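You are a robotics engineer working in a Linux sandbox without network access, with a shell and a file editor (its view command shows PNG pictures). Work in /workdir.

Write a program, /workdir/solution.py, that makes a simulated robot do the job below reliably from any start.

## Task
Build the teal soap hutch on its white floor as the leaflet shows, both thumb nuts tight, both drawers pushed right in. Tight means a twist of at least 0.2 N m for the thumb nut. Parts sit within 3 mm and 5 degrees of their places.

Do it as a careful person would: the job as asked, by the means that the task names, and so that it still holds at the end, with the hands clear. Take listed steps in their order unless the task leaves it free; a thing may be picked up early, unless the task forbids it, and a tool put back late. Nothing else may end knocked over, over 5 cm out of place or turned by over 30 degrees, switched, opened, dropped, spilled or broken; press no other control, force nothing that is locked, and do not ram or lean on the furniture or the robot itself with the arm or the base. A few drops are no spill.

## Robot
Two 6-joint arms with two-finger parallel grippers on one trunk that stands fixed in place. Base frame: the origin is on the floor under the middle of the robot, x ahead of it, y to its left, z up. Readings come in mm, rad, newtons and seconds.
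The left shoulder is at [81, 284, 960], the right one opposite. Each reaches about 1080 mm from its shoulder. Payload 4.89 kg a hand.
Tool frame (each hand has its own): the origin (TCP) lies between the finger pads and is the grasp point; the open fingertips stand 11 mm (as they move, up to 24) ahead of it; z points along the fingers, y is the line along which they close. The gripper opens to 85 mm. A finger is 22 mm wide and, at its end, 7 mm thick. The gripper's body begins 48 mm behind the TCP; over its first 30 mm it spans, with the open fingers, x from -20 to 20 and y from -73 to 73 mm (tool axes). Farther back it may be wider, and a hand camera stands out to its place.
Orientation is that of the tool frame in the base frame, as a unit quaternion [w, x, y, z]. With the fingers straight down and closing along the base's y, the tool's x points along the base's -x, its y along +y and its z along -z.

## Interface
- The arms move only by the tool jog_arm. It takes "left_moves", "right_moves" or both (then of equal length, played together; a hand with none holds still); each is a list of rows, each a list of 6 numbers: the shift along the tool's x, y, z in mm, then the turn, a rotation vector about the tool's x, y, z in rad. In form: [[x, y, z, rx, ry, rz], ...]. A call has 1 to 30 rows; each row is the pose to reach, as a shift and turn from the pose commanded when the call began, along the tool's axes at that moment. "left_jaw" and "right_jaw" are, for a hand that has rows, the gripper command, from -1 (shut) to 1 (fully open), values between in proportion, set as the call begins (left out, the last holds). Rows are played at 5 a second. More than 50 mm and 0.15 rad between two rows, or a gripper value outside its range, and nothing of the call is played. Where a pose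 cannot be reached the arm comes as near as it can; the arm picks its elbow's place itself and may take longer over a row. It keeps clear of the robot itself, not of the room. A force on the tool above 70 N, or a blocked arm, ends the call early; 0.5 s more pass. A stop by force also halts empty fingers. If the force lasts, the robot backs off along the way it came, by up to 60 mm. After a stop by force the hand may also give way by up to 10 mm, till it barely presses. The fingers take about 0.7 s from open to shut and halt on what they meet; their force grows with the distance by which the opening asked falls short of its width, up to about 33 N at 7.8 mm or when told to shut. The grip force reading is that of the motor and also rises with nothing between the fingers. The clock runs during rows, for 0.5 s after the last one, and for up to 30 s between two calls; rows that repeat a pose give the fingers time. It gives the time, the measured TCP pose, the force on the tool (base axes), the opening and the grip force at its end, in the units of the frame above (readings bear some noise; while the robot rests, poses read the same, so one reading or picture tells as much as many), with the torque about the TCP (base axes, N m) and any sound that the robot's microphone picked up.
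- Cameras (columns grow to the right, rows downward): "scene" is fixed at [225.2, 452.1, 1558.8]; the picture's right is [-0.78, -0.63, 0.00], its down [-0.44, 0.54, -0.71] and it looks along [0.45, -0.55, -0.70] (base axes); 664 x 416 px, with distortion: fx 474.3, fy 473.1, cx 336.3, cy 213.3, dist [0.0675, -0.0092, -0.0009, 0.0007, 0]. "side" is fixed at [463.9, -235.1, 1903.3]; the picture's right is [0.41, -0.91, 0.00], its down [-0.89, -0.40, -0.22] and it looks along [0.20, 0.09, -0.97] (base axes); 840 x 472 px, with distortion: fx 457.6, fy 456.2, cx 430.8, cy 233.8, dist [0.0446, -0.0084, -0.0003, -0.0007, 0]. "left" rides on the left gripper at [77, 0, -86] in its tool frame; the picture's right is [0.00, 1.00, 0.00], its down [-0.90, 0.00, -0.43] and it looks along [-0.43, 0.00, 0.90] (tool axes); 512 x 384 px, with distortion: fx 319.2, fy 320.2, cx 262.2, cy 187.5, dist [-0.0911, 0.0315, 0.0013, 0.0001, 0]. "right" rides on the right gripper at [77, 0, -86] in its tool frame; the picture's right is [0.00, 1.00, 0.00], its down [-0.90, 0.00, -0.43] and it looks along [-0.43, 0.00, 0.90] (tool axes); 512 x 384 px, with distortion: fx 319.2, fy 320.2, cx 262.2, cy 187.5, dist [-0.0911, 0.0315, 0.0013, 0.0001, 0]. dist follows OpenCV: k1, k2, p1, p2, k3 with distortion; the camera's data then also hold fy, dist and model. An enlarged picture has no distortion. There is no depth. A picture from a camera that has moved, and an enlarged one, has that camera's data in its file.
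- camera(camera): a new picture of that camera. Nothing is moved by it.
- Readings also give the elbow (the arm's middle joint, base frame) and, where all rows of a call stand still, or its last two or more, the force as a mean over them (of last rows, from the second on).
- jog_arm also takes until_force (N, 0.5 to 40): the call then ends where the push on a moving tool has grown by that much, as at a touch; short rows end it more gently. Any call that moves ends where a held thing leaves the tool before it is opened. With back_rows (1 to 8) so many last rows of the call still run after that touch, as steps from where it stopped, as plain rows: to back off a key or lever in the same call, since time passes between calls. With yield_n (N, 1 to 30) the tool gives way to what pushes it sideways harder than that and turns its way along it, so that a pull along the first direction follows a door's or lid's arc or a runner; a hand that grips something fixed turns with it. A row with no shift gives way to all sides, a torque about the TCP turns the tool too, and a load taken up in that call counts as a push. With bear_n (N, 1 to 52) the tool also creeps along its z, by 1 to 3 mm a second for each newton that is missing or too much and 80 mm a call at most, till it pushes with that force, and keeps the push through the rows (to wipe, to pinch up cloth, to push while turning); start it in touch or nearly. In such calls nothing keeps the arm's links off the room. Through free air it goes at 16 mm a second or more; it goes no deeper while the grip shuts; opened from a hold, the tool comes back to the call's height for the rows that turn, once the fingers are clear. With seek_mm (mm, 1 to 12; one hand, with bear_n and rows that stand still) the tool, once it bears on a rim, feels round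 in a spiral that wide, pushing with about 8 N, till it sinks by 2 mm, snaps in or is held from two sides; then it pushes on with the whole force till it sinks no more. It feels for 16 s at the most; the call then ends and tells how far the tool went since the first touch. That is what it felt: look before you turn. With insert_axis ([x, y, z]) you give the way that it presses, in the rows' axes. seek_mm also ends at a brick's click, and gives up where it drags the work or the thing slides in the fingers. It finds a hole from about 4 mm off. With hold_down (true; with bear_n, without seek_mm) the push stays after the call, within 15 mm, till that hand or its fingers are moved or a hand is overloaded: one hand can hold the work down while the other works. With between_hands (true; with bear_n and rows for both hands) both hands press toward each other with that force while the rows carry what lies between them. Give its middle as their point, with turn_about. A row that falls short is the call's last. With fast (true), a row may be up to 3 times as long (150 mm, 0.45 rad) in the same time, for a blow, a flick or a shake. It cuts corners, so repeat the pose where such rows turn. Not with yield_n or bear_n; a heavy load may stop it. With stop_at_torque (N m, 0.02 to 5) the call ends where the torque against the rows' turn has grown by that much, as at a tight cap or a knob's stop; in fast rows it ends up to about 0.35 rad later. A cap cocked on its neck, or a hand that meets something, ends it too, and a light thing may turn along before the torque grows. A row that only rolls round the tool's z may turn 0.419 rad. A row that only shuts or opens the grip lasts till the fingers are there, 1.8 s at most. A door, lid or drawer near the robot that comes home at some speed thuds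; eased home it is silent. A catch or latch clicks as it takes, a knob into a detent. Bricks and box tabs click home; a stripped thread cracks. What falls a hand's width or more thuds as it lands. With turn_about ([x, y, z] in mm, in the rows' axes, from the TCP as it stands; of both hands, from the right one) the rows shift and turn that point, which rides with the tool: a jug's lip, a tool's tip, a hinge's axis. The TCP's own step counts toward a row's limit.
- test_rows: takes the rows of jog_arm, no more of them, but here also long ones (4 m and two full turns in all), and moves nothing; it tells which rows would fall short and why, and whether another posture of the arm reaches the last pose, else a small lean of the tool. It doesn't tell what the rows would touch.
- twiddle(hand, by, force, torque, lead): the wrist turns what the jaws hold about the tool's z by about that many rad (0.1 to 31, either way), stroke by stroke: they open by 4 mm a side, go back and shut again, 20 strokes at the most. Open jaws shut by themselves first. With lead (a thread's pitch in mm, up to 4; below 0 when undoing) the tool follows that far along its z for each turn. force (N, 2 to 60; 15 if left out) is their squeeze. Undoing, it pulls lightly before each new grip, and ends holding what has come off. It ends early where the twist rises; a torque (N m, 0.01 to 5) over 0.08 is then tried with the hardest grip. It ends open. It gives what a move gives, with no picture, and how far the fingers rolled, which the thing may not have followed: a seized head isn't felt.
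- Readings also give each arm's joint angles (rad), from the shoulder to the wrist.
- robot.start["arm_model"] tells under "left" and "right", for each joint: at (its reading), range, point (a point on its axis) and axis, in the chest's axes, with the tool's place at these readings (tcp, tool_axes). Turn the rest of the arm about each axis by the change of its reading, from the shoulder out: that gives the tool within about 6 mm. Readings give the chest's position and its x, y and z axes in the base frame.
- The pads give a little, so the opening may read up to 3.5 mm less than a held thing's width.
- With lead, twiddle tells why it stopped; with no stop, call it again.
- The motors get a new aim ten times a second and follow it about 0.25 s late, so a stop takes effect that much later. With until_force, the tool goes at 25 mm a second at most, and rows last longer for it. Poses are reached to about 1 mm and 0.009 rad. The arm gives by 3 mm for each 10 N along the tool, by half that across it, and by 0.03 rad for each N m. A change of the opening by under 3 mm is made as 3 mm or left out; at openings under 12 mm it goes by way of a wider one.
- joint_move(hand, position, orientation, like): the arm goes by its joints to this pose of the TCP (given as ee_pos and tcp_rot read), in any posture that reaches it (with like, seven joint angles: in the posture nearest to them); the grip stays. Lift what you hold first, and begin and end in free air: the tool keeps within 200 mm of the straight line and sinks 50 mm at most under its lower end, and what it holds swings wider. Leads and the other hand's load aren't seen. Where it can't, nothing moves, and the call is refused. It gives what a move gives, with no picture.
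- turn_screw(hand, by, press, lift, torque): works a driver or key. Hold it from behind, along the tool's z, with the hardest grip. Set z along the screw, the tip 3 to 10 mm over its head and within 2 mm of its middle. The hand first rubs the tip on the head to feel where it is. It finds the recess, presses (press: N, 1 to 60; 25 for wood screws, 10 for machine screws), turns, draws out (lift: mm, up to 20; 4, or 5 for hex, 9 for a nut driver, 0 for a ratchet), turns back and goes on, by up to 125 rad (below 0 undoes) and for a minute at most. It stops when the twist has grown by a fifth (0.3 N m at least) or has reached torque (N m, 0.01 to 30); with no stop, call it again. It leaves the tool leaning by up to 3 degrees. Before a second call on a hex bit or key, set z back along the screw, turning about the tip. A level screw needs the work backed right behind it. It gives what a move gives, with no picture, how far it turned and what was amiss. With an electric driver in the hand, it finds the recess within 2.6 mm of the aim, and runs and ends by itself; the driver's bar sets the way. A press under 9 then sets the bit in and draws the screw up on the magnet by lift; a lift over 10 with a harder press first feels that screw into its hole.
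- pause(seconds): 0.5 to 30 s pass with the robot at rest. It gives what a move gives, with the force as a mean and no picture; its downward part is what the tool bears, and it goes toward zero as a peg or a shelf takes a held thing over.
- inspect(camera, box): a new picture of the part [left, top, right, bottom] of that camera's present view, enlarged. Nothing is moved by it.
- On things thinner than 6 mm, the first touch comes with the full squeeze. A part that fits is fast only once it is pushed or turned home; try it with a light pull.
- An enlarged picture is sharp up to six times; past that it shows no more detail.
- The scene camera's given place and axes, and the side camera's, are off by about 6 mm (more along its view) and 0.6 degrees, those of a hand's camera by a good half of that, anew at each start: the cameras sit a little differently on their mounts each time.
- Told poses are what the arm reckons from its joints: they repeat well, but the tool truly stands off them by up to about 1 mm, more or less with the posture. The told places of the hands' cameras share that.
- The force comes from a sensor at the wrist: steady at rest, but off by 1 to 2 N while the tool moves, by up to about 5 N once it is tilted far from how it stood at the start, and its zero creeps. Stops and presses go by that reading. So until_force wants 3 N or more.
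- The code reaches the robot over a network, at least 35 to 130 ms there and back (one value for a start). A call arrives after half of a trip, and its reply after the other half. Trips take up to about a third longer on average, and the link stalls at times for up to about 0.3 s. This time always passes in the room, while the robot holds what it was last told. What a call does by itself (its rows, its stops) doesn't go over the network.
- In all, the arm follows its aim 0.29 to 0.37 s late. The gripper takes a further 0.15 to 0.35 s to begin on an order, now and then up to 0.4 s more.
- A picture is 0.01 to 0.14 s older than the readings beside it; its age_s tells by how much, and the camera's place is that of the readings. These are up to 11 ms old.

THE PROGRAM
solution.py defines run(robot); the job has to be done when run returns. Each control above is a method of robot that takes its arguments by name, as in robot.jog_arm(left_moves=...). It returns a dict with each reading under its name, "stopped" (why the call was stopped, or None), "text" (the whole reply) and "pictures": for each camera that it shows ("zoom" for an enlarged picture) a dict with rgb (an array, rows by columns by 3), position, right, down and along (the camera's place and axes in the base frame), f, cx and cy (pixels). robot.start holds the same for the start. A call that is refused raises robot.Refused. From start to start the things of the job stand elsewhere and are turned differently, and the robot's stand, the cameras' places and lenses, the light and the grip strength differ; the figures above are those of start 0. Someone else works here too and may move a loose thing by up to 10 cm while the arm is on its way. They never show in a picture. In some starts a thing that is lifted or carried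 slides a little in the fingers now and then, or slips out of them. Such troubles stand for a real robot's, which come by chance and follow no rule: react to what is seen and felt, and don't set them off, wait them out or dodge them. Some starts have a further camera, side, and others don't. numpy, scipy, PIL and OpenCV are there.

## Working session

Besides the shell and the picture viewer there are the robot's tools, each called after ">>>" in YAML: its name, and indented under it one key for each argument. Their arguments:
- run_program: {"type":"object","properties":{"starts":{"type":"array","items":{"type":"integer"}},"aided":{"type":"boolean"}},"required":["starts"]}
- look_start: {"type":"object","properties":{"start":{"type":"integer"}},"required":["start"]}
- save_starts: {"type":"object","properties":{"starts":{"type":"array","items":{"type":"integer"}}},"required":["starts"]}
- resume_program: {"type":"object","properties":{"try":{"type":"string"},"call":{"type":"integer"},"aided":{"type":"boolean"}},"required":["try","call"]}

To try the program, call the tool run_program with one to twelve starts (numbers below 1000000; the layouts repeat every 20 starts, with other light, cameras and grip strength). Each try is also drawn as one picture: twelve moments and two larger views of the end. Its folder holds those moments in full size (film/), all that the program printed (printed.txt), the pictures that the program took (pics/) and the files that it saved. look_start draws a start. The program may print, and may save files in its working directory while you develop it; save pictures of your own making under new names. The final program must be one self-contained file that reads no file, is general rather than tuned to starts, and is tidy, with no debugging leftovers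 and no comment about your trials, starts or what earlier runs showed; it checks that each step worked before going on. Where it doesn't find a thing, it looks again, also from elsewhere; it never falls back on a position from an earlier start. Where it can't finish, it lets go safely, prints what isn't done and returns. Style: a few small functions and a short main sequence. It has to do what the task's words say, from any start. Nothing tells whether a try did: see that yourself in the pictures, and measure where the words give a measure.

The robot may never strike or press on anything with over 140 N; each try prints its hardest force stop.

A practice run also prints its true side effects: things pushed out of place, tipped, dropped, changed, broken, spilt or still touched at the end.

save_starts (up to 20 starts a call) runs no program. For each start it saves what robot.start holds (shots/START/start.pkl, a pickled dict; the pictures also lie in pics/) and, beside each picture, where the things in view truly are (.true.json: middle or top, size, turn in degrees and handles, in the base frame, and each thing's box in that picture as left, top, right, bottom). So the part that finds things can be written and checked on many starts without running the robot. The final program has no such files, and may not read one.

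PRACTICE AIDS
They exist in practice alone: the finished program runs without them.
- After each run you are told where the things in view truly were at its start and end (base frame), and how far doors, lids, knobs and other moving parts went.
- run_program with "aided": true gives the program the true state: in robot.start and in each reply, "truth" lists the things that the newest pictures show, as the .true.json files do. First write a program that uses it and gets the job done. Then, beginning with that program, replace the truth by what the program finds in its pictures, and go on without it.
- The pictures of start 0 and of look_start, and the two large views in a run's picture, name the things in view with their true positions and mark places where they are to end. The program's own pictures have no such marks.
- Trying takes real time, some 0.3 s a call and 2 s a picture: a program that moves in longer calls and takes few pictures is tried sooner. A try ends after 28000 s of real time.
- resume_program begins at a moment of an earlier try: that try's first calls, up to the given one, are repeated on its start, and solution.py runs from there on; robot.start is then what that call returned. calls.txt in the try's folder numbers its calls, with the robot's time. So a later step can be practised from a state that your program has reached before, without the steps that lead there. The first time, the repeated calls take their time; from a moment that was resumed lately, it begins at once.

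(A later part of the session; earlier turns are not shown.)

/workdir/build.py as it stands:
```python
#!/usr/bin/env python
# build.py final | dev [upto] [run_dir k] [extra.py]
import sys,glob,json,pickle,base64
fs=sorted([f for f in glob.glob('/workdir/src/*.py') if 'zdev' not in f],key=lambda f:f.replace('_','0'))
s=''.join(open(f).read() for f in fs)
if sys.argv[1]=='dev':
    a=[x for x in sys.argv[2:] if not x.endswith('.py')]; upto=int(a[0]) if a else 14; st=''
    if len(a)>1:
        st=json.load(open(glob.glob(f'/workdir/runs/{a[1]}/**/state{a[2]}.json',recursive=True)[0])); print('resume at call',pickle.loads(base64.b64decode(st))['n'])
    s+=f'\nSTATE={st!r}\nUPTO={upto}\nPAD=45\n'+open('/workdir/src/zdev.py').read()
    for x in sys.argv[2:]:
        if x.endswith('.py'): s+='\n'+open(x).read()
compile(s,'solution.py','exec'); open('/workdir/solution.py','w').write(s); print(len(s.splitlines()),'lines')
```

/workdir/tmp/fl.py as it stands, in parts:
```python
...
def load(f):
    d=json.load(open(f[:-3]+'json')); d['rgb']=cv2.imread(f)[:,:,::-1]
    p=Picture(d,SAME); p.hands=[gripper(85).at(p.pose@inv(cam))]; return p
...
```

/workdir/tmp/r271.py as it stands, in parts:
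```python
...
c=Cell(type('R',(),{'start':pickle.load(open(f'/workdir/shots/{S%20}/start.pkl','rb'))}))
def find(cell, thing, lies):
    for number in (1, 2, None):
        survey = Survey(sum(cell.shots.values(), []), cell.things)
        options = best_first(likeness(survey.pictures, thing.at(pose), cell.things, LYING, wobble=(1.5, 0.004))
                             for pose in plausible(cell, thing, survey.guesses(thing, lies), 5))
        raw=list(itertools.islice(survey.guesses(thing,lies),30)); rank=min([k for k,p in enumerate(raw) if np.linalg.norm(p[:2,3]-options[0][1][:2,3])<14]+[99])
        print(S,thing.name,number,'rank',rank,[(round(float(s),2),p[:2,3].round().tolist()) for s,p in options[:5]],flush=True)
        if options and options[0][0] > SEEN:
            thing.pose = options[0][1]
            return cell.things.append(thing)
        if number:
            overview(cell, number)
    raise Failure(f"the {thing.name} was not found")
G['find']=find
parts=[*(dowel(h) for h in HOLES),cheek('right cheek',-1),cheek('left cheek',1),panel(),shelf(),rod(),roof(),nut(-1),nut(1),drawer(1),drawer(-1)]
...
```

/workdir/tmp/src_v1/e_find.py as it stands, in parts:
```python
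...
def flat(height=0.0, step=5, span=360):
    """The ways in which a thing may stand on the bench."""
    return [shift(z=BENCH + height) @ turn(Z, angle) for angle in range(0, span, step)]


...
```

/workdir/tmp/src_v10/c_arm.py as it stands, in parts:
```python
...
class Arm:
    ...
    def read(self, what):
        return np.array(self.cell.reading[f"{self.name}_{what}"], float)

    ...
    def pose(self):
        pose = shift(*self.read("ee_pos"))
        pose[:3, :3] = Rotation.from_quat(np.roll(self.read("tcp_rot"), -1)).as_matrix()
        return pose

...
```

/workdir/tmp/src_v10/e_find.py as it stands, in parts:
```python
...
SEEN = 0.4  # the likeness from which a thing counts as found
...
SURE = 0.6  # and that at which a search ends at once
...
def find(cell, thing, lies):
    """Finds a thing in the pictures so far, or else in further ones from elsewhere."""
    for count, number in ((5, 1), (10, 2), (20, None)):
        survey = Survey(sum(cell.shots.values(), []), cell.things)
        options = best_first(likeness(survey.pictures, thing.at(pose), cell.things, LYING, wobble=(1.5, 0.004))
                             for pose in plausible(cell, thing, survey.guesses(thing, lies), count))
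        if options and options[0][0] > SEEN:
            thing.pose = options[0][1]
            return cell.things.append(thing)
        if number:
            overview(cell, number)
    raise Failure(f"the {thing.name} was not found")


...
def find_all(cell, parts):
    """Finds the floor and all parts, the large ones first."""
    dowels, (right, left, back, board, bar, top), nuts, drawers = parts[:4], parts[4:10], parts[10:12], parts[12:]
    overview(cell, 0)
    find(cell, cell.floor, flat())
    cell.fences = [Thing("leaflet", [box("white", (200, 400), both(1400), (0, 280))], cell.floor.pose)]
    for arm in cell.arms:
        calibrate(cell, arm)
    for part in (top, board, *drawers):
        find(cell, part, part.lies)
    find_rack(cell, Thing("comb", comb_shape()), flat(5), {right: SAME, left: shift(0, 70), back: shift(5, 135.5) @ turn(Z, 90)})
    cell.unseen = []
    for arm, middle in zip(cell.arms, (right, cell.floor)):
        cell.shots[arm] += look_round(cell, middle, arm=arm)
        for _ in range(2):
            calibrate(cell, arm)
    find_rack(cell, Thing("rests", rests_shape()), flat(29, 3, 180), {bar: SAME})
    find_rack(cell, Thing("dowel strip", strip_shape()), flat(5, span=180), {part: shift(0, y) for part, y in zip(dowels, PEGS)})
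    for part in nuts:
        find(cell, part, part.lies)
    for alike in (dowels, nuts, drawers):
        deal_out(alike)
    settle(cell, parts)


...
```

```bash
cd /workdir; python - <<'E'
p='src/e_find.py'; s=open(p).read()
s=s.replace('''    """Finds a thing in the pictures so far, or else in further ones from elsewhere."""
    for count, number in ((5, 1), (10, 2), (20, None)):''','''    """Finds a thing in the pictures so far or, if they leave doubt, with further ones from elsewhere."""
    for count, needed, number in ((5, SURE, 1), (12, SURE, 2), (20, SEEN, None)):''')
s=s.replace("if options and options[0][0] > SEEN:","if options and options[0][0] > needed:")
s=s.replace('''    """Finds the floor and all parts, the large ones first."""''','''    """Finds the floor, which has its front to the robot, and all parts, the large ones first."""''')
s=s.replace("find(cell, cell.floor, flat())","find(cell, cell.floor, [lie for lie in flat() if lie[0, 0] > 0])")
open(p,'w').write(s)
s=open('tmp/r271.py').read()
a=s.index('def find('); b=s.index("G['find']=find")
s=s[:a]+'''bf=best_first
def best_first(o):
    o=bf(o); print(S,[(round(float(s),2),p[:2,3].round().tolist(),round(np.degrees(np.arctan2(p[1,0],p[0,0])))) for s,p in o[:3]],len(o),flush=True); return o
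'''+s[b:].replace("G['find']=find","")+"\nprint([(t.name,t.pose[:2,3].round(1).tolist()) for t in c.things])\n"
open('tmp/r275.py','w').write(s)
E
diff tmp/src_v10/e_find.py src/e_find.py; cd tmp; time (OMP_NUM_THREADS=1 python r275.py 274 > f1.txt 2>&1 & OMP_NUM_THREADS=1 python r275.py 276 > f2.txt 2>&1; wait); cat f1.txt f2.txt
```

```text
60,61c60,61
<     """Finds a thing in the pictures so far, or else in further ones from elsewhere."""
<     for count, number in ((5, 1), (10, 2), (20, None)):
---
>     """Finds a thing in the pictures so far or, if they leave doubt, with further ones from elsewhere."""
>     for count, needed, number in ((5, SURE, 1), (12, SURE, 2), (20, SEEN, None)):
65c65
<         if options and options[0][0] > SEEN:
---
>         if options and options[0][0] > needed:
96c96
<     """Finds the floor and all parts, the large ones first."""
---
>     """Finds the floor, which has its front to the robot, and all parts, the large ones first."""
99c99
<     find(cell, cell.floor, flat())
---
>     find(cell, cell.floor, [lie for lie in flat() if lie[0, 0] > 0])
[('floor', [849.2, -281.6]), ('roof', [701.3, -263.3]), ('shelf', [909.3, -593.2]), ('drawer', [730.5, -526.1]), ('drawer', [713.5, -730.1]), ('comb', [829.3, -2.0]), ('right cheek', [830.1, -2.1]), ('left cheek', [830.4, 68.0]), ('back panel', [835.5, 133.4]), ('rests', [844.9, -66.4]), ('rod', [844.9, -66.4]), ('dowel strip', [651.1, 73.5]), ('dowel', [651.0, 19.5]), ('dowel', [651.1, 55.5]), ('dowel', [651.1, 91.5]), ('dowel', [651.2, 127.5]), ('thumb nut', [630.9, -71.8]), ('thumb nut', [716.6, 64.1])]
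[('floor', [898.8, -80.8]), ('roof', [730.6, -72.3]), ('shelf', [1000.4, -437.2]), ('drawer', [810.1, -334.4]), ('drawer', [769.6, -543.3]), ('comb', [879.1, 199.1]), ('right cheek', [879.4, 198.8]), ('left cheek', [879.7, 269.3]), ('back panel', [884.7, 334.5]), ('rests', [894.4, 134.7]), ('rod', [894.4, 134.7]), ('dowel strip', [699.9, 274.7]), ('dowel', [699.9, 220.7]), ('dowel', [699.9, 256.7]), ('dowel', [700.0, 292.7]), ('dowel', [700.0, 328.7]), ('thumb nut', [672.0, 120.0]), ('thumb nut', [752.7, 241.2])]
real	1m14.205s
user	2m23.396s
sys	0m0.551s
```

View /workdir/runs/038_start278/film.png

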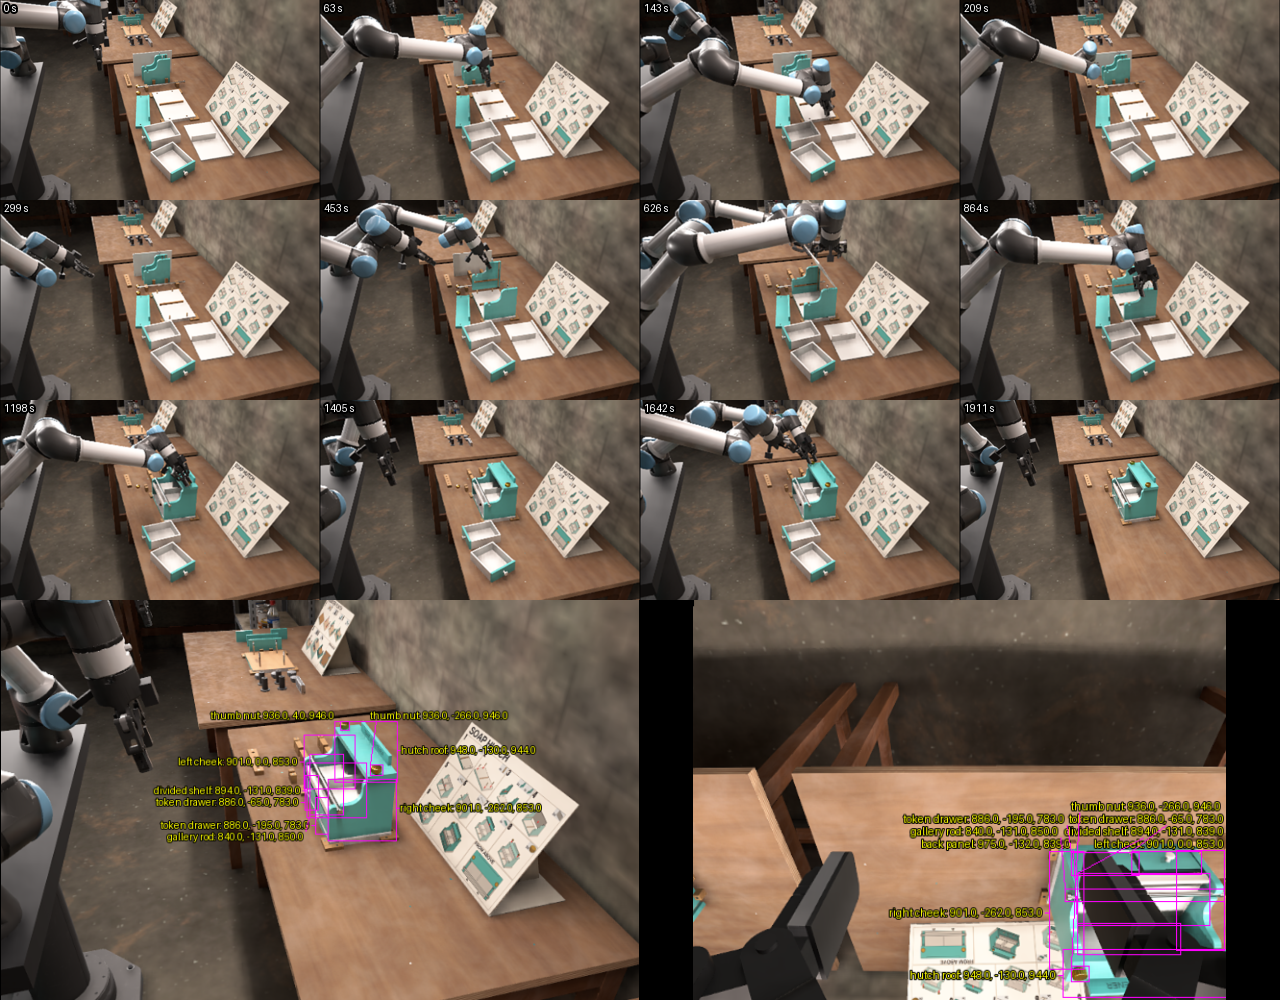

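```bash
cd /workdir; python build.py final; cp solution.py tmp/final_v11.py; rm -rf tmp/src_v11; cp -r src tmp/src_v11; diff tmp/final_v10.py solution.py | wc -l
```

```text
1817 lines
18
```

>>> run_program:
  starts: [282,283,284,285,286,287,288,289,290,291]

```text
start 282: the program ran to its end; ended at 1669 s after 771 calls; force stops 0; side effects: none; picture: runs/039_start282/film.png
truly, at the start (base frame, mm): hutch dowel middle [650.0, 329.0, 762.0], turned -90.0 degrees; hutch dowel middle [650.0, 293.0, 762.0], turned -90.0 degrees; hutch dowel middle [650.0, 257.0, 762.0], turned -90.0 degrees; hutch dowel middle [650.0, 221.0, 762.0], turned -90.0 degrees; left cheek middle [830.0, 266.0, 840.0], turned -90.0 degrees; right cheek middle [830.0, 204.0, 840.0], turned -90.0 degrees; back panel middle [835.0, 335.0, 826.0], turned 0.0 degrees; divided shelf middle [908.0, -386.0, 761.0], turned 94.0 degrees; token drawer middle [712.0, -328.0, 765.0], turned -93.0 degrees; token drawer middle [690.0, -512.0, 765.0], turned -22.0 degrees; gallery rod middle [845.0, 135.0, 769.0], turned 0.0 degrees; hutch roof middle [685.0, -83.0, 761.0], turned -89.0 degrees; thumb nut middle [634.0, 114.0, 748.0], turned -106.0 degrees; thumb nut middle [709.0, 238.0, 748.0], turned 13.0 degrees
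truly, at the end (base frame, mm): hutch dowel middle [795.0, 54.0, 763.0], turned -93.0 degrees; hutch dowel middle [890.0, 54.0, 763.0], turned -84.0 degrees; hutch dowel middle [795.0, -216.0, 763.0], turned 6.0 degrees; hutch dowel middle [890.0, -216.0, 763.0], turned 148.0 degrees; left cheek middle [850.0, 50.0, 853.0], turned -90.0 degrees; right cheek middle [850.0, -212.0, 853.0], turned -89.0 degrees; back panel middle [924.0, -81.0, 839.0], turned -90.0 degrees; divided shelf middle [842.0, -82.0, 839.0], turned -89.0 degrees; token drawer middle [836.0, -16.0, 783.0], turned -90.0 degrees; token drawer middle [836.0, -147.0, 783.0], turned -90.0 degrees; gallery rod middle [790.0, -82.0, 850.0], turned -90.0 degrees; hutch roof middle [898.0, -80.0, 944.0], turned -90.0 degrees; thumb nut middle [885.0, -216.0, 946.0], turned -157.0 degrees; thumb nut middle [885.0, 54.0, 946.0], turned 25.0 degrees
Trying again: the left cheek slipped out of the fingers.
The thumb nut is tight: it took 0.26 N m.
The thumb nut is tight: it took 0.29 N m.

start 283: the program ran to its end; ended at 1427 s after 603 calls; force stops 0; side effects: none; picture: runs/039_start283/film.png
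truly, at the start (base frame, mm): hutch dowel middle [650.0, 329.0, 762.0], turned -90.0 degrees; hutch dowel middle [650.0, 293.0, 762.0], turned -90.0 degrees; hutch dowel middle [650.0, 257.0, 762.0], turned -90.0 degrees; hutch dowel middle [650.0, 221.0, 762.0], turned -90.0 degrees; left cheek middle [830.0, 266.0, 840.0], turned -90.0 degrees; right cheek middle [830.0, 204.0, 840.0], turned -90.0 degrees; back panel middle [835.0, 335.0, 826.0], turned 0.0 degrees; divided shelf middle [902.0, -423.0, 761.0], turned -90.0 degrees; token drawer middle [711.0, -325.0, 765.0], turned -90.0 degrees; token drawer middle [703.0, -494.0, 765.0], turned 73.0 degrees; gallery rod middle [845.0, 135.0, 769.0], turned 0.0 degrees; hutch roof middle [682.0, -87.0, 761.0], turned -96.0 degrees; thumb nut middle [646.0, 101.0, 748.0], turned -92.0 degrees; thumb nut middle [696.0, 205.0, 748.0], turned -141.0 degrees; hutch floor middle [850.0, -80.0, 755.0], turned -90.0 degrees
truly, at the end (base frame, mm): hutch dowel middle [796.0, 55.0, 763.0], turned -82.0 degrees; hutch dowel middle [891.0, 55.0, 763.0], turned 173.0 degrees; hutch dowel middle [796.0, -214.0, 764.0], turned -69.0 degrees; hutch dowel middle [891.0, -215.0, 763.0], turned -171.0 degrees; left cheek middle [852.0, 51.0, 853.0], turned -90.0 degrees; right cheek middle [851.0, -210.0, 853.0], turned -91.0 degrees; back panel middle [926.0, -81.0, 839.0], turned -90.0 degrees; divided shelf middle [845.0, -79.0, 839.0], turned -90.0 degrees; token drawer middle [837.0, -13.0, 783.0], turned -90.0 degrees; token drawer middle [837.0, -145.0, 783.0], turned -90.0 degrees; gallery rod middle [791.0, -81.0, 850.0], turned -90.0 degrees; hutch roof middle [898.0, -79.0, 944.0], turned -90.0 degrees; thumb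 nut middle [886.0, -215.0, 946.0], turned -45.0 degrees; thumb nut middle [887.0, 55.0, 946.0], turned -142.0 degrees
The thumb nut is tight: it took 0.43 N m.
The thumb nut is tight: it took 0.45 N m.

start 284: the program ran to its end; ended at 1493 s after 618 calls; force stops 0; side effects: none; picture: runs/039_start284/film.png
truly, at the start (base frame, mm): hutch dowel middle [650.0, 279.0, 762.0], turned -90.0 degrees; hutch dowel middle [650.0, 243.0, 762.0], turned -90.0 degrees; hutch dowel middle [650.0, 207.0, 762.0], turned -90.0 degrees; hutch dowel middle [650.0, 171.0, 762.0], turned -90.0 degrees; left cheek middle [830.0, 216.0, 840.0], turned -90.0 degrees; right cheek middle [830.0, 154.0, 840.0], turned -90.0 degrees; back panel middle [835.0, 285.0, 826.0], turned 0.0 degrees; divided shelf middle [904.0, -456.0, 761.0], turned -89.0 degrees; token drawer middle [724.0, -388.0, 765.0], turned -89.0 degrees; token drawer middle [703.0, -582.0, 765.0], turned -53.0 degrees; gallery rod middle [845.0, 85.0, 769.0], turned 0.0 degrees; hutch roof middle [674.0, -123.0, 761.0], turned -95.0 degrees; thumb nut middle [631.0, 82.0, 748.0], turned -122.0 degrees; thumb nut middle [699.0, 187.0, 748.0], turned 77.0 degrees; hutch floor middle [850.0, -130.0, 755.0], turned -90.0 degrees
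truly, at the end (base frame, mm): hutch dowel middle [796.0, 5.0, 763.0], turned -128.0 degrees; hutch dowel middle [891.0, 4.0, 763.0], turned -140.0 degrees; hutch dowel middle [797.0, -265.0, 764.0], turned -42.0 degrees; hutch dowel middle [892.0, -265.0, 763.0], turned -72.0 degrees; left cheek middle [851.0, 0.0, 853.0], turned -90.0 degrees; right cheek middle [852.0, -261.0, 853.0], turned -90.0 degrees; back panel middle [926.0, -130.0, 839.0], turned 90.0 degrees; divided shelf middle [845.0, -130.0, 839.0], turned -90.0 degrees; token drawer middle [837.0, -65.0, 783.0], turned -90.0 degrees; token drawer middle [837.0, -195.0, 783.0], turned -90.0 degrees; gallery rod middle [792.0, -132.0, 850.0], turned 90.0 degrees; hutch roof middle [898.0, -130.0, 944.0], turned -90.0 degrees; thumb nut middle [887.0, -265.0, 946.0], turned -164.0 degrees; thumb nut middle [886.0, 4.0, 946.0], turned 61.0 degrees
The thumb nut is tight: it took 0.32 N m.
The thumb nut is tight: it took 0.26 N m.

start 285: the program ran to its end; ended at 1613 s after 631 calls; force stops 0; side effects: none; picture: runs/039_start285/film.png
truly, at the start (base frame, mm): hutch dowel middle [650.0, 129.0, 762.0], turned -90.0 degrees; hutch dowel middle [650.0, 93.0, 762.0], turned -90.0 degrees; hutch dowel middle [650.0, 57.0, 762.0], turned -90.0 degrees; hutch dowel middle [650.0, 21.0, 762.0], turned -90.0 degrees; left cheek middle [830.0, 66.0, 840.0], turned -90.0 degrees; right cheek middle [830.0, 4.0, 840.0], turned -90.0 degrees; back panel middle [835.0, 135.0, 826.0], turned 0.0 degrees; divided shelf middle [905.0, -605.0, 761.0], turned -90.0 degrees; token drawer middle [699.0, -548.0, 765.0], turned -91.0 degrees; token drawer middle [711.0, -755.0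, 765.0], turned -33.0 degrees; gallery rod middle [845.0, -65.0, 769.0], turned 0.0 degrees; hutch roof middle [696.0, -259.0, 761.0], turned -91.0 degrees; thumb nut middle [632.0, -55.0, 748.0], turned 66.0 degrees; thumb nut middle [696.0, -11.0, 748.0], turned 9.0 degrees; hutch floor middle [850.0, -280.0, 755.0], turned -90.0 degrees
truly, at the end (base frame, mm): hutch dowel middle [795.0, -145.0, 762.0], turned -39.0 degrees; hutch dowel middle [890.0, -145.0, 763.0], turned -129.0 degrees; hutch dowel middle [795.0, -414.0, 764.0], turned -106.0 degrees; hutch dowel middle [890.0, -415.0, 762.0], turned -86.0 degrees; left cheek middle [850.0, -149.0, 853.0], turned -91.0 degrees; right cheek middle [851.0, -411.0, 853.0], turned -91.0 degrees; back panel middle [924.0, -280.0, 839.0], turned 90.0 degrees; divided shelf middle [843.0, -280.0, 839.0], turned -90.0 degrees; token drawer middle [835.0, -214.0, 783.0], turned -90.0 degrees; token drawer middle [836.0, -346.0, 783.0], turned -90.0 degrees; gallery rod middle [790.0, -281.0, 850.0], turned 90.0 degrees; hutch roof middle [897.0, -280.0, 944.0], turned -90.0 degrees; thumb nut middle [885.0, -415.0, 946.0], turned -56.0 degrees; thumb nut middle [885.0, -146.0, 946.0], turned 51.0 degrees
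The thumb nut is tight: it took 0.49 N m.
The thumb nut is tight: it took 0.40 N m.
Trying again: the drawer is not where it was.

start 286: the program ran to its end; ended at 1666 s after 655 calls; force stops 0; side effects: none; picture: runs/039_start286/film.png
truly, at the start (base frame, mm): hutch dowel middle [650.0, 329.0, 762.0], turned -90.0 degrees; hutch dowel middle [650.0, 293.0, 762.0], turned -90.0 degrees; hutch dowel middle [650.0, 257.0, 762.0], turned -90.0 degrees; hutch dowel middle [650.0, 221.0, 762.0], turned -90.0 degrees; left cheek middle [830.0, 266.0, 840.0], turned -90.0 degrees; right cheek middle [830.0, 204.0, 840.0], turned -90.0 degrees; back panel middle [835.0, 335.0, 826.0], turned 0.0 degrees; divided shelf middle [891.0, -376.0, 761.0], turned -91.0 degrees; token drawer middle [711.0, -325.0, 765.0], turned -90.0 degrees; token drawer middle [701.0, -510.0, 765.0], turned -175.0 degrees; gallery rod middle [845.0, 135.0, 769.0], turned 0.0 degrees; hutch roof middle [707.0, -94.0, 761.0], turned -90.0 degrees; thumb nut middle [631.0, 70.0, 748.0], turned -77.0 degrees; thumb nut middle [638.0, 121.0, 748.0], turned 119.0 degrees
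truly, at the end (base frame, mm): hutch dowel middle [794.0, 55.0, 763.0], turned -124.0 degrees; hutch dowel middle [889.0, 54.0, 763.0], turned -151.0 degrees; hutch dowel middle [795.0, -215.0, 763.0], turned -70.0 degrees; hutch dowel middle [889.0, -216.0, 762.0], turned -149.0 degrees; left cheek middle [849.0, 51.0, 853.0], turned -91.0 degrees; right cheek middle [850.0, -211.0, 853.0], turned -91.0 degrees; back panel middle [923.0, -82.0, 839.0], turned -90.0 degrees; divided shelf middle [842.0, -80.0, 839.0], turned -90.0 degrees; token drawer middle [711.0, -325.0, 765.0], turned -90.0 degrees; token drawer middle [701.0, -510.0, 765.0], turned -175.0 degrees; gallery rod middle [789.0, -82.0, 850.0], turned -90.0 degrees; hutch roof middle [897.0, -80.0, 944.0], turned -90.0 degrees; thumb nut middle [885.0, -216.0, 946.0], turned -109.0 degrees; thumb nut middle [884.0, 54.0, 946.0], turned 105.0 degrees
The thumb nut is tight: it took 0.30 N m.
Stopped: the thumb nut does not get tight. Not done: thumb nut, drawer, drawer

start 287: the program ran to its end; ended at 1557 s after 622 calls; force stops 0; side effects: none; picture: runs/039_start287/film.png
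truly, at the start (base frame, mm): hutch dowel middle [650.0, 129.0, 762.0], turned -90.0 degrees; hutch dowel middle [650.0, 93.0, 762.0], turned -90.0 degrees; hutch dowel middle [650.0, 57.0, 762.0], turned -90.0 degrees; hutch dowel middle [650.0, 21.0, 762.0], turned -90.0 degrees; left cheek middle [830.0, 66.0, 840.0], turned -90.0 degrees; right cheek middle [830.0, 4.0, 840.0], turned -90.0 degrees; back panel middle [835.0, 135.0, 826.0], turned 0.0 degrees; divided shelf middle [911.0, -619.0, 761.0], turned -90.0 degrees; token drawer middle [711.0, -541.0, 765.0], turned -95.0 degrees; token drawer middle [724.0, -765.0, 765.0], turned 177.0 degrees; gallery rod middle [845.0, -65.0, 769.0], turned 0.0 degrees; hutch roof middle [679.0, -239.0, 761.0], turned 95.0 degrees; thumb nut middle [646.0, -47.0, 748.0], turned 47.0 degrees; thumb nut middle [710.0, 11.0, 748.0], turned 12.0 degrees; hutch floor middle [850.0, -280.0, 755.0], turned -90.0 degrees
truly, at the end (base frame, mm): hutch dowel middle [796.0, -145.0, 763.0], turned -70.0 degrees; hutch dowel middle [891.0, -145.0, 763.0], turned 132.0 degrees; hutch dowel middle [796.0, -414.0, 764.0], turned -130.0 degrees; hutch dowel middle [891.0, -415.0, 763.0], turned -102.0 degrees; left cheek middle [851.0, -149.0, 853.0], turned -91.0 degrees; right cheek middle [851.0, -410.0, 853.0], turned -90.0 degrees; back panel middle [925.0, -280.0, 839.0], turned 90.0 degrees; divided shelf middle [844.0, -280.0, 839.0], turned -90.0 degrees; token drawer middle [837.0, -215.0, 783.0], turned -90.0 degrees; token drawer middle [837.0, -345.0, 783.0], turned -90.0 degrees; gallery rod middle [791.0, -281.0, 850.0], turned 90.0 degrees; hutch roof middle [898.0, -280.0, 944.0], turned -90.0 degrees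; thumb nut middle [886.0, -415.0, 946.0], turned -72.0 degrees; thumb nut middle [886.0, -145.0, 946.0], turned 60.0 degrees
Trying again: the dowel slipped out of the fingers.
The thumb nut is tight: it took 0.30 N m.
The thumb nut is tight: it took 0.33 N m.

start 288: the program ran to its end; ended at 1627 s after 666 calls; force stops 0; side effects: none; picture: runs/039_start288/film.png
truly, at the start (base frame, mm): hutch dowel middle [650.0, 329.0, 762.0], turned -90.0 degrees; hutch dowel middle [650.0, 293.0, 762.0], turned -90.0 degrees; hutch dowel middle [650.0, 257.0, 762.0], turned -90.0 degrees; hutch dowel middle [650.0, 221.0, 762.0], turned -90.0 degrees; left cheek middle [830.0, 266.0, 840.0], turned -90.0 degrees; right cheek middle [830.0, 204.0, 840.0], turned -90.0 degrees; back panel middle [835.0, 335.0, 826.0], turned 0.0 degrees; divided shelf middle [916.0, -433.0, 761.0], turned -88.0 degrees; token drawer middle [713.0, -320.0, 765.0], turned -92.0 degrees; token drawer middle [701.0, -502.0, 765.0], turned -64.0 degrees; gallery rod middle [845.0, 135.0, 769.0], turned 0.0 degrees; hutch roof middle [685.0, -73.0, 761.0], turned -90.0 degrees; thumb nut middle [633.0, 143.0, 748.0], turned -110.0 degrees; thumb nut middle [703.0, 216.0, 748.0], turned 178.0 degrees; hutch floor middle [850.0, -80.0, 755.0], turned -90.0 degrees
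truly, at the end (base frame, mm): hutch dowel middle [795.0, 55.0, 762.0], turned -94.0 degrees; hutch dowel middle [889.0, 54.0, 763.0], turned -177.0 degrees; hutch dowel middle [794.0, -216.0, 762.0], turned 172.0 degrees; hutch dowel middle [889.0, -216.0, 762.0], turned -90.0 degrees; left cheek middle [849.0, 50.0, 853.0], turned -91.0 degrees; right cheek middle [849.0, -212.0, 853.0], turned -90.0 degrees; back panel middle [924.0, -82.0, 839.0], turned -90.0 degrees; divided shelf middle [841.0, -82.0, 839.0], turned -90.0 degrees; token drawer middle [835.0, -15.0, 783.0], turned -90.0 degrees; token drawer middle [835.0, -146.0, 783.0], turned -90.0 degrees; gallery rod middle [789.0, -82.0, 850.0], turned -90.0 degrees; hutch roof middle [897.0, -81.0, 944.0], turned -90.0 degrees; thumb nut middle [884.0, -216.0, 946.0], turned -153.0 degrees; thumb nut middle [884.0, 53.0, 946.0], turned 180.0 degrees
Trying again: the dowel slipped out of the fingers.
Trying again: the left cheek slipped out of the fingers.
The thumb nut is tight: it took 0.43 N m.
The thumb nut is tight: it took 0.31 N m.

start 289: the program ran to its end; ended at 1131 s after 415 calls; force stops 0; side effects: none; picture: runs/039_start289/film.png
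truly, at the start (base frame, mm): hutch dowel middle [650.0, 279.0, 762.0], turned -90.0 degrees; hutch dowel middle [650.0, 243.0, 762.0], turned -90.0 degrees; hutch dowel middle [650.0, 207.0, 762.0], turned -90.0 degrees; hutch dowel middle [650.0, 171.0, 762.0], turned -90.0 degrees; left cheek middle [830.0, 216.0, 840.0], turned -90.0 degrees; right cheek middle [830.0, 154.0, 840.0], turned -90.0 degrees; back panel middle [835.0, 285.0, 826.0], turned 0.0 degrees; divided shelf middle [918.0, -485.0, 761.0], turned -93.0 degrees; token drawer middle [720.0, -367.0, 765.0], turned -94.0 degrees; token drawer middle [718.0, -584.0, 765.0], turned -144.0 degrees; gallery rod middle [845.0, 85.0, 769.0], turned 0.0 degrees; hutch roof middle [696.0, -134.0, 761.0], turned -88.0 degrees; thumb nut middle [646.0, 52.0, 748.0], turned 1.0 degrees; thumb nut middle [694.0, 135.0, 748.0], turned 148.0 degrees
truly, at the end (base frame, mm): hutch dowel middle [795.0, 5.0, 763.0], turned -101.0 degrees; hutch dowel middle [890.0, 5.0, 763.0], turned -155.0 degrees; hutch dowel middle [795.0, -266.0, 763.0], turned -91.0 degrees; hutch dowel middle [890.0, -265.0, 762.0], turned -138.0 degrees; left cheek middle [850.0, 1.0, 853.0], turned -90.0 degrees; right cheek middle [849.0, -262.0, 853.0], turned -90.0 degrees; back panel middle [924.0, -129.0, 839.0], turned 90.0 degrees; divided shelf middle [842.0, -131.0, 839.0], turned -90.0 degrees; token drawer middle [720.0, -367.0, 765.0], turned -94.0 degrees; token drawer middle [718.0, -584.0, 765.0], turned -144.0 degrees; gallery rod middle [789.0, -130.0, 850.0], turned 90.0 degrees; hutch roof middle [897.0, -130.0, 944.0], turned -90.0 degrees; thumb nut middle [644.0, -69.0, 753.0], turned -90.0 degrees; thumb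 nut middle [694.0, 135.0, 748.0], turned 148.0 degrees
Trying again: the fingers missed the roof.
Trying again: the thumb nut is not where it was.
Trying again: the thumb nut slipped out of the fingers.
Stopped: no hand gets at the thumb nut. Not done: thumb nut, thumb nut, drawer, drawer

start 290: the program ran to its end; ended at 1984 s after 754 calls; force stops 0; side effects: none; picture: runs/039_start290/film.png
truly, at the start (base frame, mm): hutch dowel middle [650.0, 329.0, 762.0], turned -90.0 degrees; hutch dowel middle [650.0, 293.0, 762.0], turned -90.0 degrees; hutch dowel middle [650.0, 257.0, 762.0], turned -90.0 degrees; hutch dowel middle [650.0, 221.0, 762.0], turned -90.0 degrees; left cheek middle [830.0, 266.0, 840.0], turned -90.0 degrees; right cheek middle [830.0, 204.0, 840.0], turned -90.0 degrees; back panel middle [835.0, 335.0, 826.0], turned 0.0 degrees; divided shelf middle [902.0, -386.0, 761.0], turned -93.0 degrees; token drawer middle [711.0, -323.0, 765.0], turned -94.0 degrees; token drawer middle [700.0, -510.0, 765.0], turned -61.0 degrees; gallery rod middle [845.0, 135.0, 769.0], turned 0.0 degrees; hutch roof middle [664.0, -81.0, 761.0], turned -92.0 degrees; thumb nut middle [645.0, 128.0, 748.0], turned -64.0 degrees; thumb nut middle [708.0, 219.0, 748.0], turned 157.0 degrees; hutch floor middle [850.0, -80.0, 755.0], turned -90.0 degrees
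truly, at the end (base frame, mm): hutch dowel middle [795.0, 54.0, 762.0], turned -131.0 degrees; hutch dowel middle [890.0, 53.0, 764.0], turned 172.0 degrees; hutch dowel middle [794.0, -216.0, 763.0], turned -159.0 degrees; hutch dowel middle [889.0, -216.0, 763.0], turned -98.0 degrees; left cheek middle [850.0, 50.0, 853.0], turned -91.0 degrees; right cheek middle [849.0, -212.0, 853.0], turned -90.0 degrees; back panel middle [924.0, -82.0, 839.0], turned -90.0 degrees; divided shelf middle [841.0, -82.0, 839.0], turned -90.0 degrees; token drawer middle [835.0, -15.0, 783.0], turned -90.0 degrees; token drawer middle [835.0, -146.0, 783.0], turned -90.0 degrees; gallery rod middle [789.0, -82.0, 850.0], turned -90.0 degrees; hutch roof middle [898.0, -81.0, 944.0], turned -90.0 degrees; thumb nut middle [884.0, -217.0, 946.0], turned -113.0 degrees; thumb nut middle [885.0, 53.0, 946.0], turned 154.0 degrees
Trying again: the dowel slipped out of the fingers.
Trying again: the fingers missed the dowel.
Trying again: the fingers missed the dowel.
Trying again: the roof is not where it was.
The thumb nut is tight: it took 0.42 N m.
The thumb nut is tight: it took 0.30 N m.
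Trying again: the drawer slipped out of the fingers.

start 291: the program ran to its end; ended at 1565 s after 628 calls; force stops 0; side effects: none; picture: runs/039_start291/film.png
truly, at the start (base frame, mm): hutch dowel middle [650.0, 329.0, 762.0], turned -90.0 degrees; hutch dowel middle [650.0, 293.0, 762.0], turned -90.0 degrees; hutch dowel middle [650.0, 257.0, 762.0], turned -90.0 degrees; hutch dowel middle [650.0, 221.0, 762.0], turned -90.0 degrees; left cheek middle [830.0, 266.0, 840.0], turned -90.0 degrees; right cheek middle [830.0, 204.0, 840.0], turned -90.0 degrees; back panel middle [835.0, 335.0, 826.0], turned 0.0 degrees; divided shelf middle [908.0, -396.0, 761.0], turned -88.0 degrees; token drawer middle [719.0, -326.0, 765.0], turned -96.0 degrees; token drawer middle [681.0, -542.0, 765.0], turned -96.0 degrees; gallery rod middle [845.0, 135.0, 769.0], turned 0.0 degrees; hutch roof middle [657.0, -85.0, 761.0], turned -91.0 degrees; thumb nut middle [645.0, 156.0, 748.0], turned 133.0 degrees; thumb nut middle [609.0, 223.0, 748.0], turned 116.0 degrees; hutch floor middle [850.0, -80.0, 755.0], turned -90.0 degrees
truly, at the end (base frame, mm): hutch dowel middle [794.0, 55.0, 764.0], turned -116.0 degrees; hutch dowel middle [890.0, 54.0, 762.0], turned 172.0 degrees; hutch dowel middle [794.0, -215.0, 762.0], turned -6.0 degrees; hutch dowel middle [890.0, -215.0, 762.0], turned 14.0 degrees; left cheek middle [849.0, 51.0, 853.0], turned -91.0 degrees; right cheek middle [850.0, -211.0, 853.0], turned -90.0 degrees; back panel middle [924.0, -80.0, 839.0], turned -90.0 degrees; divided shelf middle [841.0, -81.0, 839.0], turned -90.0 degrees; token drawer middle [835.0, -15.0, 783.0], turned -90.0 degrees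; token drawer middle [835.0, -146.0, 783.0], turned -90.0 degrees; gallery rod middle [789.0, -81.0, 850.0], turned -90.0 degrees; hutch roof middle [897.0, -79.0, 944.0], turned -90.0 degrees; thumb nut middle [885.0, -215.0, 946.0], turned 90.0 degrees; thumb nut middle [884.0, 55.0, 946.0], turned 113.0 degrees
Trying again: the roof is not where it was.
The thumb nut is tight: it took 0.31 N m.
The thumb nut is tight: it took 0.29 N m.
```

```bash
cd /workdir; tail -150 runs/039_start286/calls.txt | awk '{d=$2-p; p=$2; printf "%s:%.1f%s ",$1,d,($4=="jog_arm"?"":"i")}'; echo; sed -n 395,505p runs/039_start286/calls.txt | awk '{d=$2-p; p=$2; printf "%s:%.1f%s ",$1,d,($4=="jog_arm"?"":"i")}'; echo; tail -30 runs/039_start289/calls.txt | tr '\n' ';'; python - <<'E'
import cv2,numpy as np,glob,json
fs=sorted(glob.glob('runs/039_start289/pics/*zoom.png'))[-8:]
for f in fs: d=json.load(open(f[:-3]+'json')); print(f[-12:],d['position'],d['along'],d['f'])
ims=[cv2.resize(cv2.imread(f)[::-1,::-1],(400,300)) for f in fs]
cv2.imwrite('tmp/v.png',np.vstack([np.hstack(ims[k:k+4]) for k in (0,4)]))
E
cat src/d_plan.py
```

```text
506:1178.5 507:3.9 508:1.9 509:3.9 510:1.7 511:3.9 512:1.9 513:3.9 514:1.7 515:3.9 516:1.9 517:3.9 518:1.7 519:4.0 520:1.7 521:3.9 522:1.7 523:3.9 524:1.7 525:3.9 526:1.6 527:4.0 528:1.7 529:4.0 530:1.7 531:4.0 532:1.9 533:6.7 534:1.5 535:3.9 536:1.9 537:6.7 538:1.7 539:4.0 540:1.7 541:6.7 542:1.6 543:4.0 544:1.6 545:2.4 546:1.3 547:1.3 548:1.3 549:1.3 550:1.3 551:1.2 552:1.9 553:1.7 554:1.9 555:7.5 556:1.7 557:4.0 558:1.7 559:7.5 560:1.7 561:4.0 562:1.9 563:7.5 564:1.9 565:4.0 566:1.7 567:7.4 568:1.7 569:3.9 570:1.9 571:7.5 572:1.7 573:4.0 574:1.7 575:7.5 576:1.7 577:3.9 578:1.7 579:7.5 580:1.7 581:3.9 582:1.7 583:7.5 584:1.7 585:3.9 586:1.9 587:7.5 588:1.7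 589:3.9 590:1.7 591:7.4 592:1.7 593:3.9 594:1.9 595:7.9 596:1.7 597:3.9 598:1.9 599:7.9 600:1.8 601:3.9 602:1.9 603:7.5 604:1.8 605:3.9 606:1.7 607:1.0 608:1.3 609:1.3 610:1.3 611:1.3 612:1.3 613:1.2 614:1.3 615:1.7 616:1.3 617:1.7 618:7.9 619:1.7 620:3.9 621:1.8 622:7.9 623:2.1 624:3.9 625:1.7 626:7.5 627:1.7 628:3.9 629:1.9 630:7.5 631:1.7 632:3.9 633:1.8 634:7.9 635:1.7 636:3.9 637:1.9 638:7.5 639:1.9 640:3.9 641:1.7 642:7.9 643:1.7 644:3.8 645:1.7 646:7.5 647:1.7 648:3.9 649:1.7 650:7.9 651:1.7 652:4.0 653:7.4 654:1.5 655:2.9 
395:905.3 396:1.7 397:3.9 398:1.7 399:3.9 400:1.9 401:6.7 402:1.9 403:3.9 404:1.9 405:7.4 406:1.7 407:3.9 408:1.7 409:8.7 410:1.9 411:3.9 412:1.9 413:7.7 414:1.3 415:1.3 416:1.3 417:1.3 418:1.3 419:1.9 420:4.4 421:1.7 422:5.6 423:1.3 424:1.2 425:1.3 426:1.3 427:1.3 428:1.3 429:1.3 430:1.3 431:1.7 432:3.2 433:1.7 434:2.7 435:1.3 436:1.3 437:1.2 438:1.3 439:1.3 440:1.5 441:1.9 442:1.7 443:2.8 444:1.5 445:1.3 446:1.3 447:1.3 448:1.3 449:1.7 450:2.2 451:8.8 452:5.5 453:0.0i 454:1.1 455:2.7 456:1.7 457:1.5 458:3.8 459:4.3 460:0.1i 461:0.0i 462:2.8 463:0.1i 464:0.1i 465:2.9 466:0.1i 467:2.8 468:2.3 469:1.7 470:0.0i 471:0.1i 472:2.5 473:3.9 474:2.7 475:4.0 476:1.7 477:3.9 478:1.7 479:3.9 480:1.6 481:4.0 482:1.7 483:3.9 484:1.9 485:4.0 486:1.7 487:4.0 488:1.7 489:3.9 490:1.7 491:3.9 492:1.9 493:3.8 494:1.7 495:3.9 496:1.9 497:3.9 498:1.7 499:4.0 500:1.7 501:3.8 502:1.9 503:3.9 504:1.9 505:3.9 
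386 1005.7 s jog_arm;387 1005.8 s inspect;388 1041.5 s jog_arm;389 1048.3 s jog_arm;390 1049.3 s jog_arm;391 1049.4 s inspect;392 1050.5 s jog_arm;393 1053.2 s jog_arm;394 1055.2 s jog_arm;395 1057.4 s jog_arm;396 1064.8 s jog_arm;397 1066.3 s jog_arm;398 1071.7 s jog_arm;399 1071.8 s inspect;400 1071.9 s inspect;401 1074.8 s jog_arm;402 1074.9 s inspect;403 1075.0 s inspect;404 1078.1 s jog_arm;405 1078.2 s inspect;406 1080.9 s jog_arm;407 1083.6 s jog_arm;408 1084.9 s jog_arm;409 1086.3 s jog_arm;410 1088.0 s jog_arm;411 1090.5 s jog_arm;412 1090.7 s inspect;413 1090.8 s inspect;414 1127.3 s jog_arm;415 1131.1 s jog_arm;437_zoom.png [586.7, -81.6, 933.5] [0.3227, 0.0155, -0.9464] 315.3
445_zoom.png [509.7, -72.1, 800.3] [0.9409, -0.0036, -0.3385] 298.8
446_zoom.png [742.8, -447.3, 935.8] [-0.2439, 0.9148, -0.3221] 694.7
448_zoom.png [524.6, -73.2, 772.9] [0.9428, 0.0038, -0.3331] 298.8
449_zoom.png [742.7, -447.4, 935.9] [-0.2436, 0.9148, -0.3223] 701.0
451_zoom.png [651.2, -349.0, 1226.3] [-0.0011, 0.5721, -0.8203] 925.3
458_zoom.png [481.3, -73.4, 801.4] [0.943, 0.0038, -0.3327] 298.8
459_zoom.png [651.3, -349.0, 1226.2] [-0.0015, 0.5723, -0.8201] 914.8


# ---------------------------------------------------------------- choosing a hand and a grip

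STAND_OFF = 70.0
SEATED = 4.0  # how far off its place a seated part may seem to be, at its worst point
EASY = 40.0  # the cost up to which a plan is good enough to count on
SLACK = 4.0  # by how much the margins may shrink once the part is in the hand
READY = shift(-15, 0, 28)  # leaves room for a part that has slid down in the fingers
Plan = collections.namedtuple("Plan", "cost arm grip take goal way")


def wider(grip):
    return min(grip.width + grip.play, WIDE)


def offset(part, pose):
    """How far the part lies from a pose, at its worst point."""
    return min(np.linalg.norm(part.points() - part.at(pose @ alike).points(), axis=1).max() for alike in part.alike)


def strain(arm, poses, near, opening, things, slack=0.0):
    """What it costs to go through poses at the edge of the reach, and through near close to things."""
    spare = np.array([arm.spare(pose) for pose in poses])
    if spare.min() < 4 - slack:
        return np.inf
    gaps = np.concatenate([arm.gaps(pose, opening, things) for pose in near])
    if gaps.min() < 0.5 - slack:
        return np.inf
    return np.exp(2 - spare / 14).sum() + np.exp(0.5 - gaps / 4).sum() - 6 * min(gaps.min() - 0.5, 0)


def way_out(part, grip):
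    """The moves that lift a part clear; a tall one that leans is first stood up on its foot."""
    up = part.pose[:3, 2]
    angle = np.degrees(np.arccos(min(up[2], 1))) * (part.tall and grip.cost < RARE)
    turns = [turn_at(part.pose[:3, 3], unit(np.cross(up, Z)), angle * k) for k in np.linspace(0, 1, round(angle / 10) + 1)]
    return turns[1:] + [shift(z=45 if part.tall else 30) @ turns[-1]]


def best_take(cell, arm, part, grip):
    """The least strain of taking the part, the fingertips as level as can be, and the turn of the part to do it with."""
    options = [(np.inf, None)]
    takes = [alike @ grip.skew for alike in part.alike]
    slants = np.abs([(part.pose @ take @ grip.pose)[2, 1] for take in takes])
    for take in itertools.compress(takes, slants < slants.min() + 0.13):
        pose = part.pose @ take @ grip.pose
        if pose[2, 2] < 0:
            near = [pose, pose @ shift(z=-30), pose @ shift(z=-STAND_OFF)]
            lifted = [move @ pose for move in way_out(part.at(part.pose @ take), grip)]
            slack = part.brush * (grip.cost >= RARE)
            options.append((strain(arm, near + lifted, near + lifted[:-1], wider(grip), cell.obstacles(), slack), take))
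    return min(options, key=lambda option: option[0])


def best_way(cell, arm, part, grip, goal, turns, slack=0.0):
    """The easiest way to the goal, in the base frame, for a part in this grip and turned by one of the turns."""
    options = []
    for alike, way in itertools.product(turns, goal.ways(grip)):
        held, after = ([goal.pose @ pose @ alike for pose in poses] for poses in (way.held, way.after))
        helper, near = [goal.pose @ pose for pose in way.helper], [pose @ grip.pose for pose in held + after]
        near.append(near[-1] @ shift(z=-40))
        cost = way.cost + strain(arm, near + [READY @ near[0]], near, wider(grip), cell.obstacles(part), slack)
        cost += 40 * any(arm.other.spare(pose) < 4 for pose in helper)
        options.append(Way(cost, held, way.finish, after, helper, alike))
    return min(options, key=lambda way: way.cost)


def choose(cell, part, goal, most=np.inf, grips=None):
    """The easiest plan to take a part from where it lies to the goal, or None."""
    best = Plan(most, None, None, None, None, None)
    for grip, arm in itertools.product(sorted(grips or part.grips, key=lambda grip: grip.cost), cell.arms):
        cost, take = best_take(cell, arm, part, grip) if grip.cost < best.cost else (np.inf, None)
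        if grip.cost + cost < best.cost:
            way = best_way(cell, arm, part, grip, goal, [alike for alike in part.alike if alike[2, 2] > 0])
            best = min(best, Plan(grip.cost + cost + way.cost, arm, grip, take, goal, way), key=lambda plan: plan.cost)
    return best if best.arm else None


@contextlib.contextmanager
def imagined(poses):
    """Thinks of things as lying elsewhere for a while."""
    real = {thing: thing.pose for thing in poses}
    for thing, pose in poses.items():
        thing.pose = pose
    yield
    for thing, pose in real.items():
        thing.pose = pose


def spots(cell, part, rest):
    """Free places for a part to rest, on the bench or the hutch's floor, those near it and square to the hutch first."""
    step, margin = (30, 35) if part.small else (10, 7)
    options = []
    for x, y in itertools.product(*(np.arange(low, high, step) for low, high in zip(*cell.span))):
        for angle, level in itertools.product((0, 15, -15, 45, -45, 90, -90, 180), (BENCH, cell.floor.pose[2, 3] + FLOOR_TOP)):
            pose = shift(x, y, level) @ turn(Z, angle) @ rest
            far, turned = np.hypot(x - part.pose[0, 3] + 35, y - part.pose[1, 3]), apart(part.pose, pose)[1]
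            options.append((far + (abs(angle) + turned) / 2, len(options), pose))
    for _, _, pose in sorted(options):
        points = placed(pose, part.dots)
        if (cell.span[0] < points[:, :2]).all() and (points[:, :2] < cell.span[1]).all():
            feet = points[points[:, 2] < points[:, 2].min() + 0.5]
            borne = np.minimum(feet[:, 2] - BENCH, cell.floor.distance(feet)).max() < 1
            if borne and all(clearances(cell, part, shift(z=up) @ pose).min() > up - 1 for up in (0, margin)):
                yield pose


def carried(cell, part, grips, spot):
    return choose(cell, part, Goal(spot, (), from_above(15)), grips=grips)


def dragged(cell, part, grips, spot):
    way = [part.pose @ twist(share * step_between(part.pose, spot)) for share in np.linspace(0.2, 1, 9)]
    if apart(part.pose, spot)[1] < 25 and min(clearances(cell, part, shift(z=2) @ pose).min() for pose in way) > 1:
        return choose(cell, part, Goal(spot, (), lambda grip: [Way(0, [SAME], drag)]), grips=grips)
    return None


def hoisted(cell, part, grip):
    """A plan to lift a fallen part till it can hang free, drawing it nearer no sooner than need be."""
    x, _, z = placed(part.pose, grip.point)
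    pull, rise = min(cell.span[0][0] + 160 - x, 0), BENCH + 270 - z
    end = shift(pull, 0, rise) @ part.pose
    ways = [Way(6 * share, [inv(end) @ shift(share * pull, 0, rise - 45) @ part.pose, SAME], hoist) for share in (0, 0.3, 0.6, 1)]
    return choose(cell, part, Goal(end, (), lambda grip: ways), grips=part.hangs)


def handy(cell, part, spot, built=()):
    """Tells whether the part could be built in from this spot, once these others are."""
    with imagined({part: spot, **{other: other.home.pose for other in built}}):
        return choose(cell, part, part.home, EASY) is not None


def detour(cell, part, built=()):
    """A plan to move the part to a handy spot or to right it, or None."""
    for moved_to, grips in ((carried, part.grips), (dragged, part.pads)):
        grips = [grip for grip in grips if any(best_take(cell, arm, part, grip)[0] < np.inf for arm in cell.arms)]
        for rest in part.rests if grips else []:
            for spot in itertools.islice(spots(cell, part, rest), 40):
                plan = moved_to(cell, part, grips, spot)
                if plan and (rest[2, 2] > part.pose[2, 2] + 0.5 or handy(cell, part, spot, built)):
                    return plan
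    return hoisted(cell, part, part.hangs[0]) if part.hangs else None


def way_home(cell, part):
    """The next plan that gets the part nearer to its place, or None once it is there."""
    if offset(part, part.home.pose) < SEATED:
        return None
    for part.brush in (2.0, 4.5, 8.0):
        plan = choose(cell, part, part.home) or detour(cell, part)
        if plan:
            return plan
    raise Failure(f"no hand gets at the {part.name}")


def way_aside(cell, part, built):
    """A plan to move a part that these others would bar the way to, once they are built in, or else None."""
    return None if handy(cell, part, part.pose, built) else detour(cell, part, built)


def way_down(cell, plan, part, origin):
    """A plan to put a held part down: where it was taken from or, if it is tall and had fallen, at a handy spot."""
    def down_at(spot):
        goal = Goal(spot, (), from_above(45 if part.tall else 25))
        return plan._replace(goal=goal, way=best_way(cell, plan.arm, part, grip, goal, [SAME], SLACK * (spot is origin)))

    grip, free = plan.grip._replace(pose=plan.arm.grip), part.rests and part.tall and origin[2, 2] < 0.99
    plans = (plan for plan in map(down_at, spots(cell, part, SAME) if free else []) if plan.way.cost < EASY / 2)
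    return next((plan for plan in itertools.islice(plans, 30) if handy(cell, part, plan.goal.pose)), None) or down_at(origin)
```

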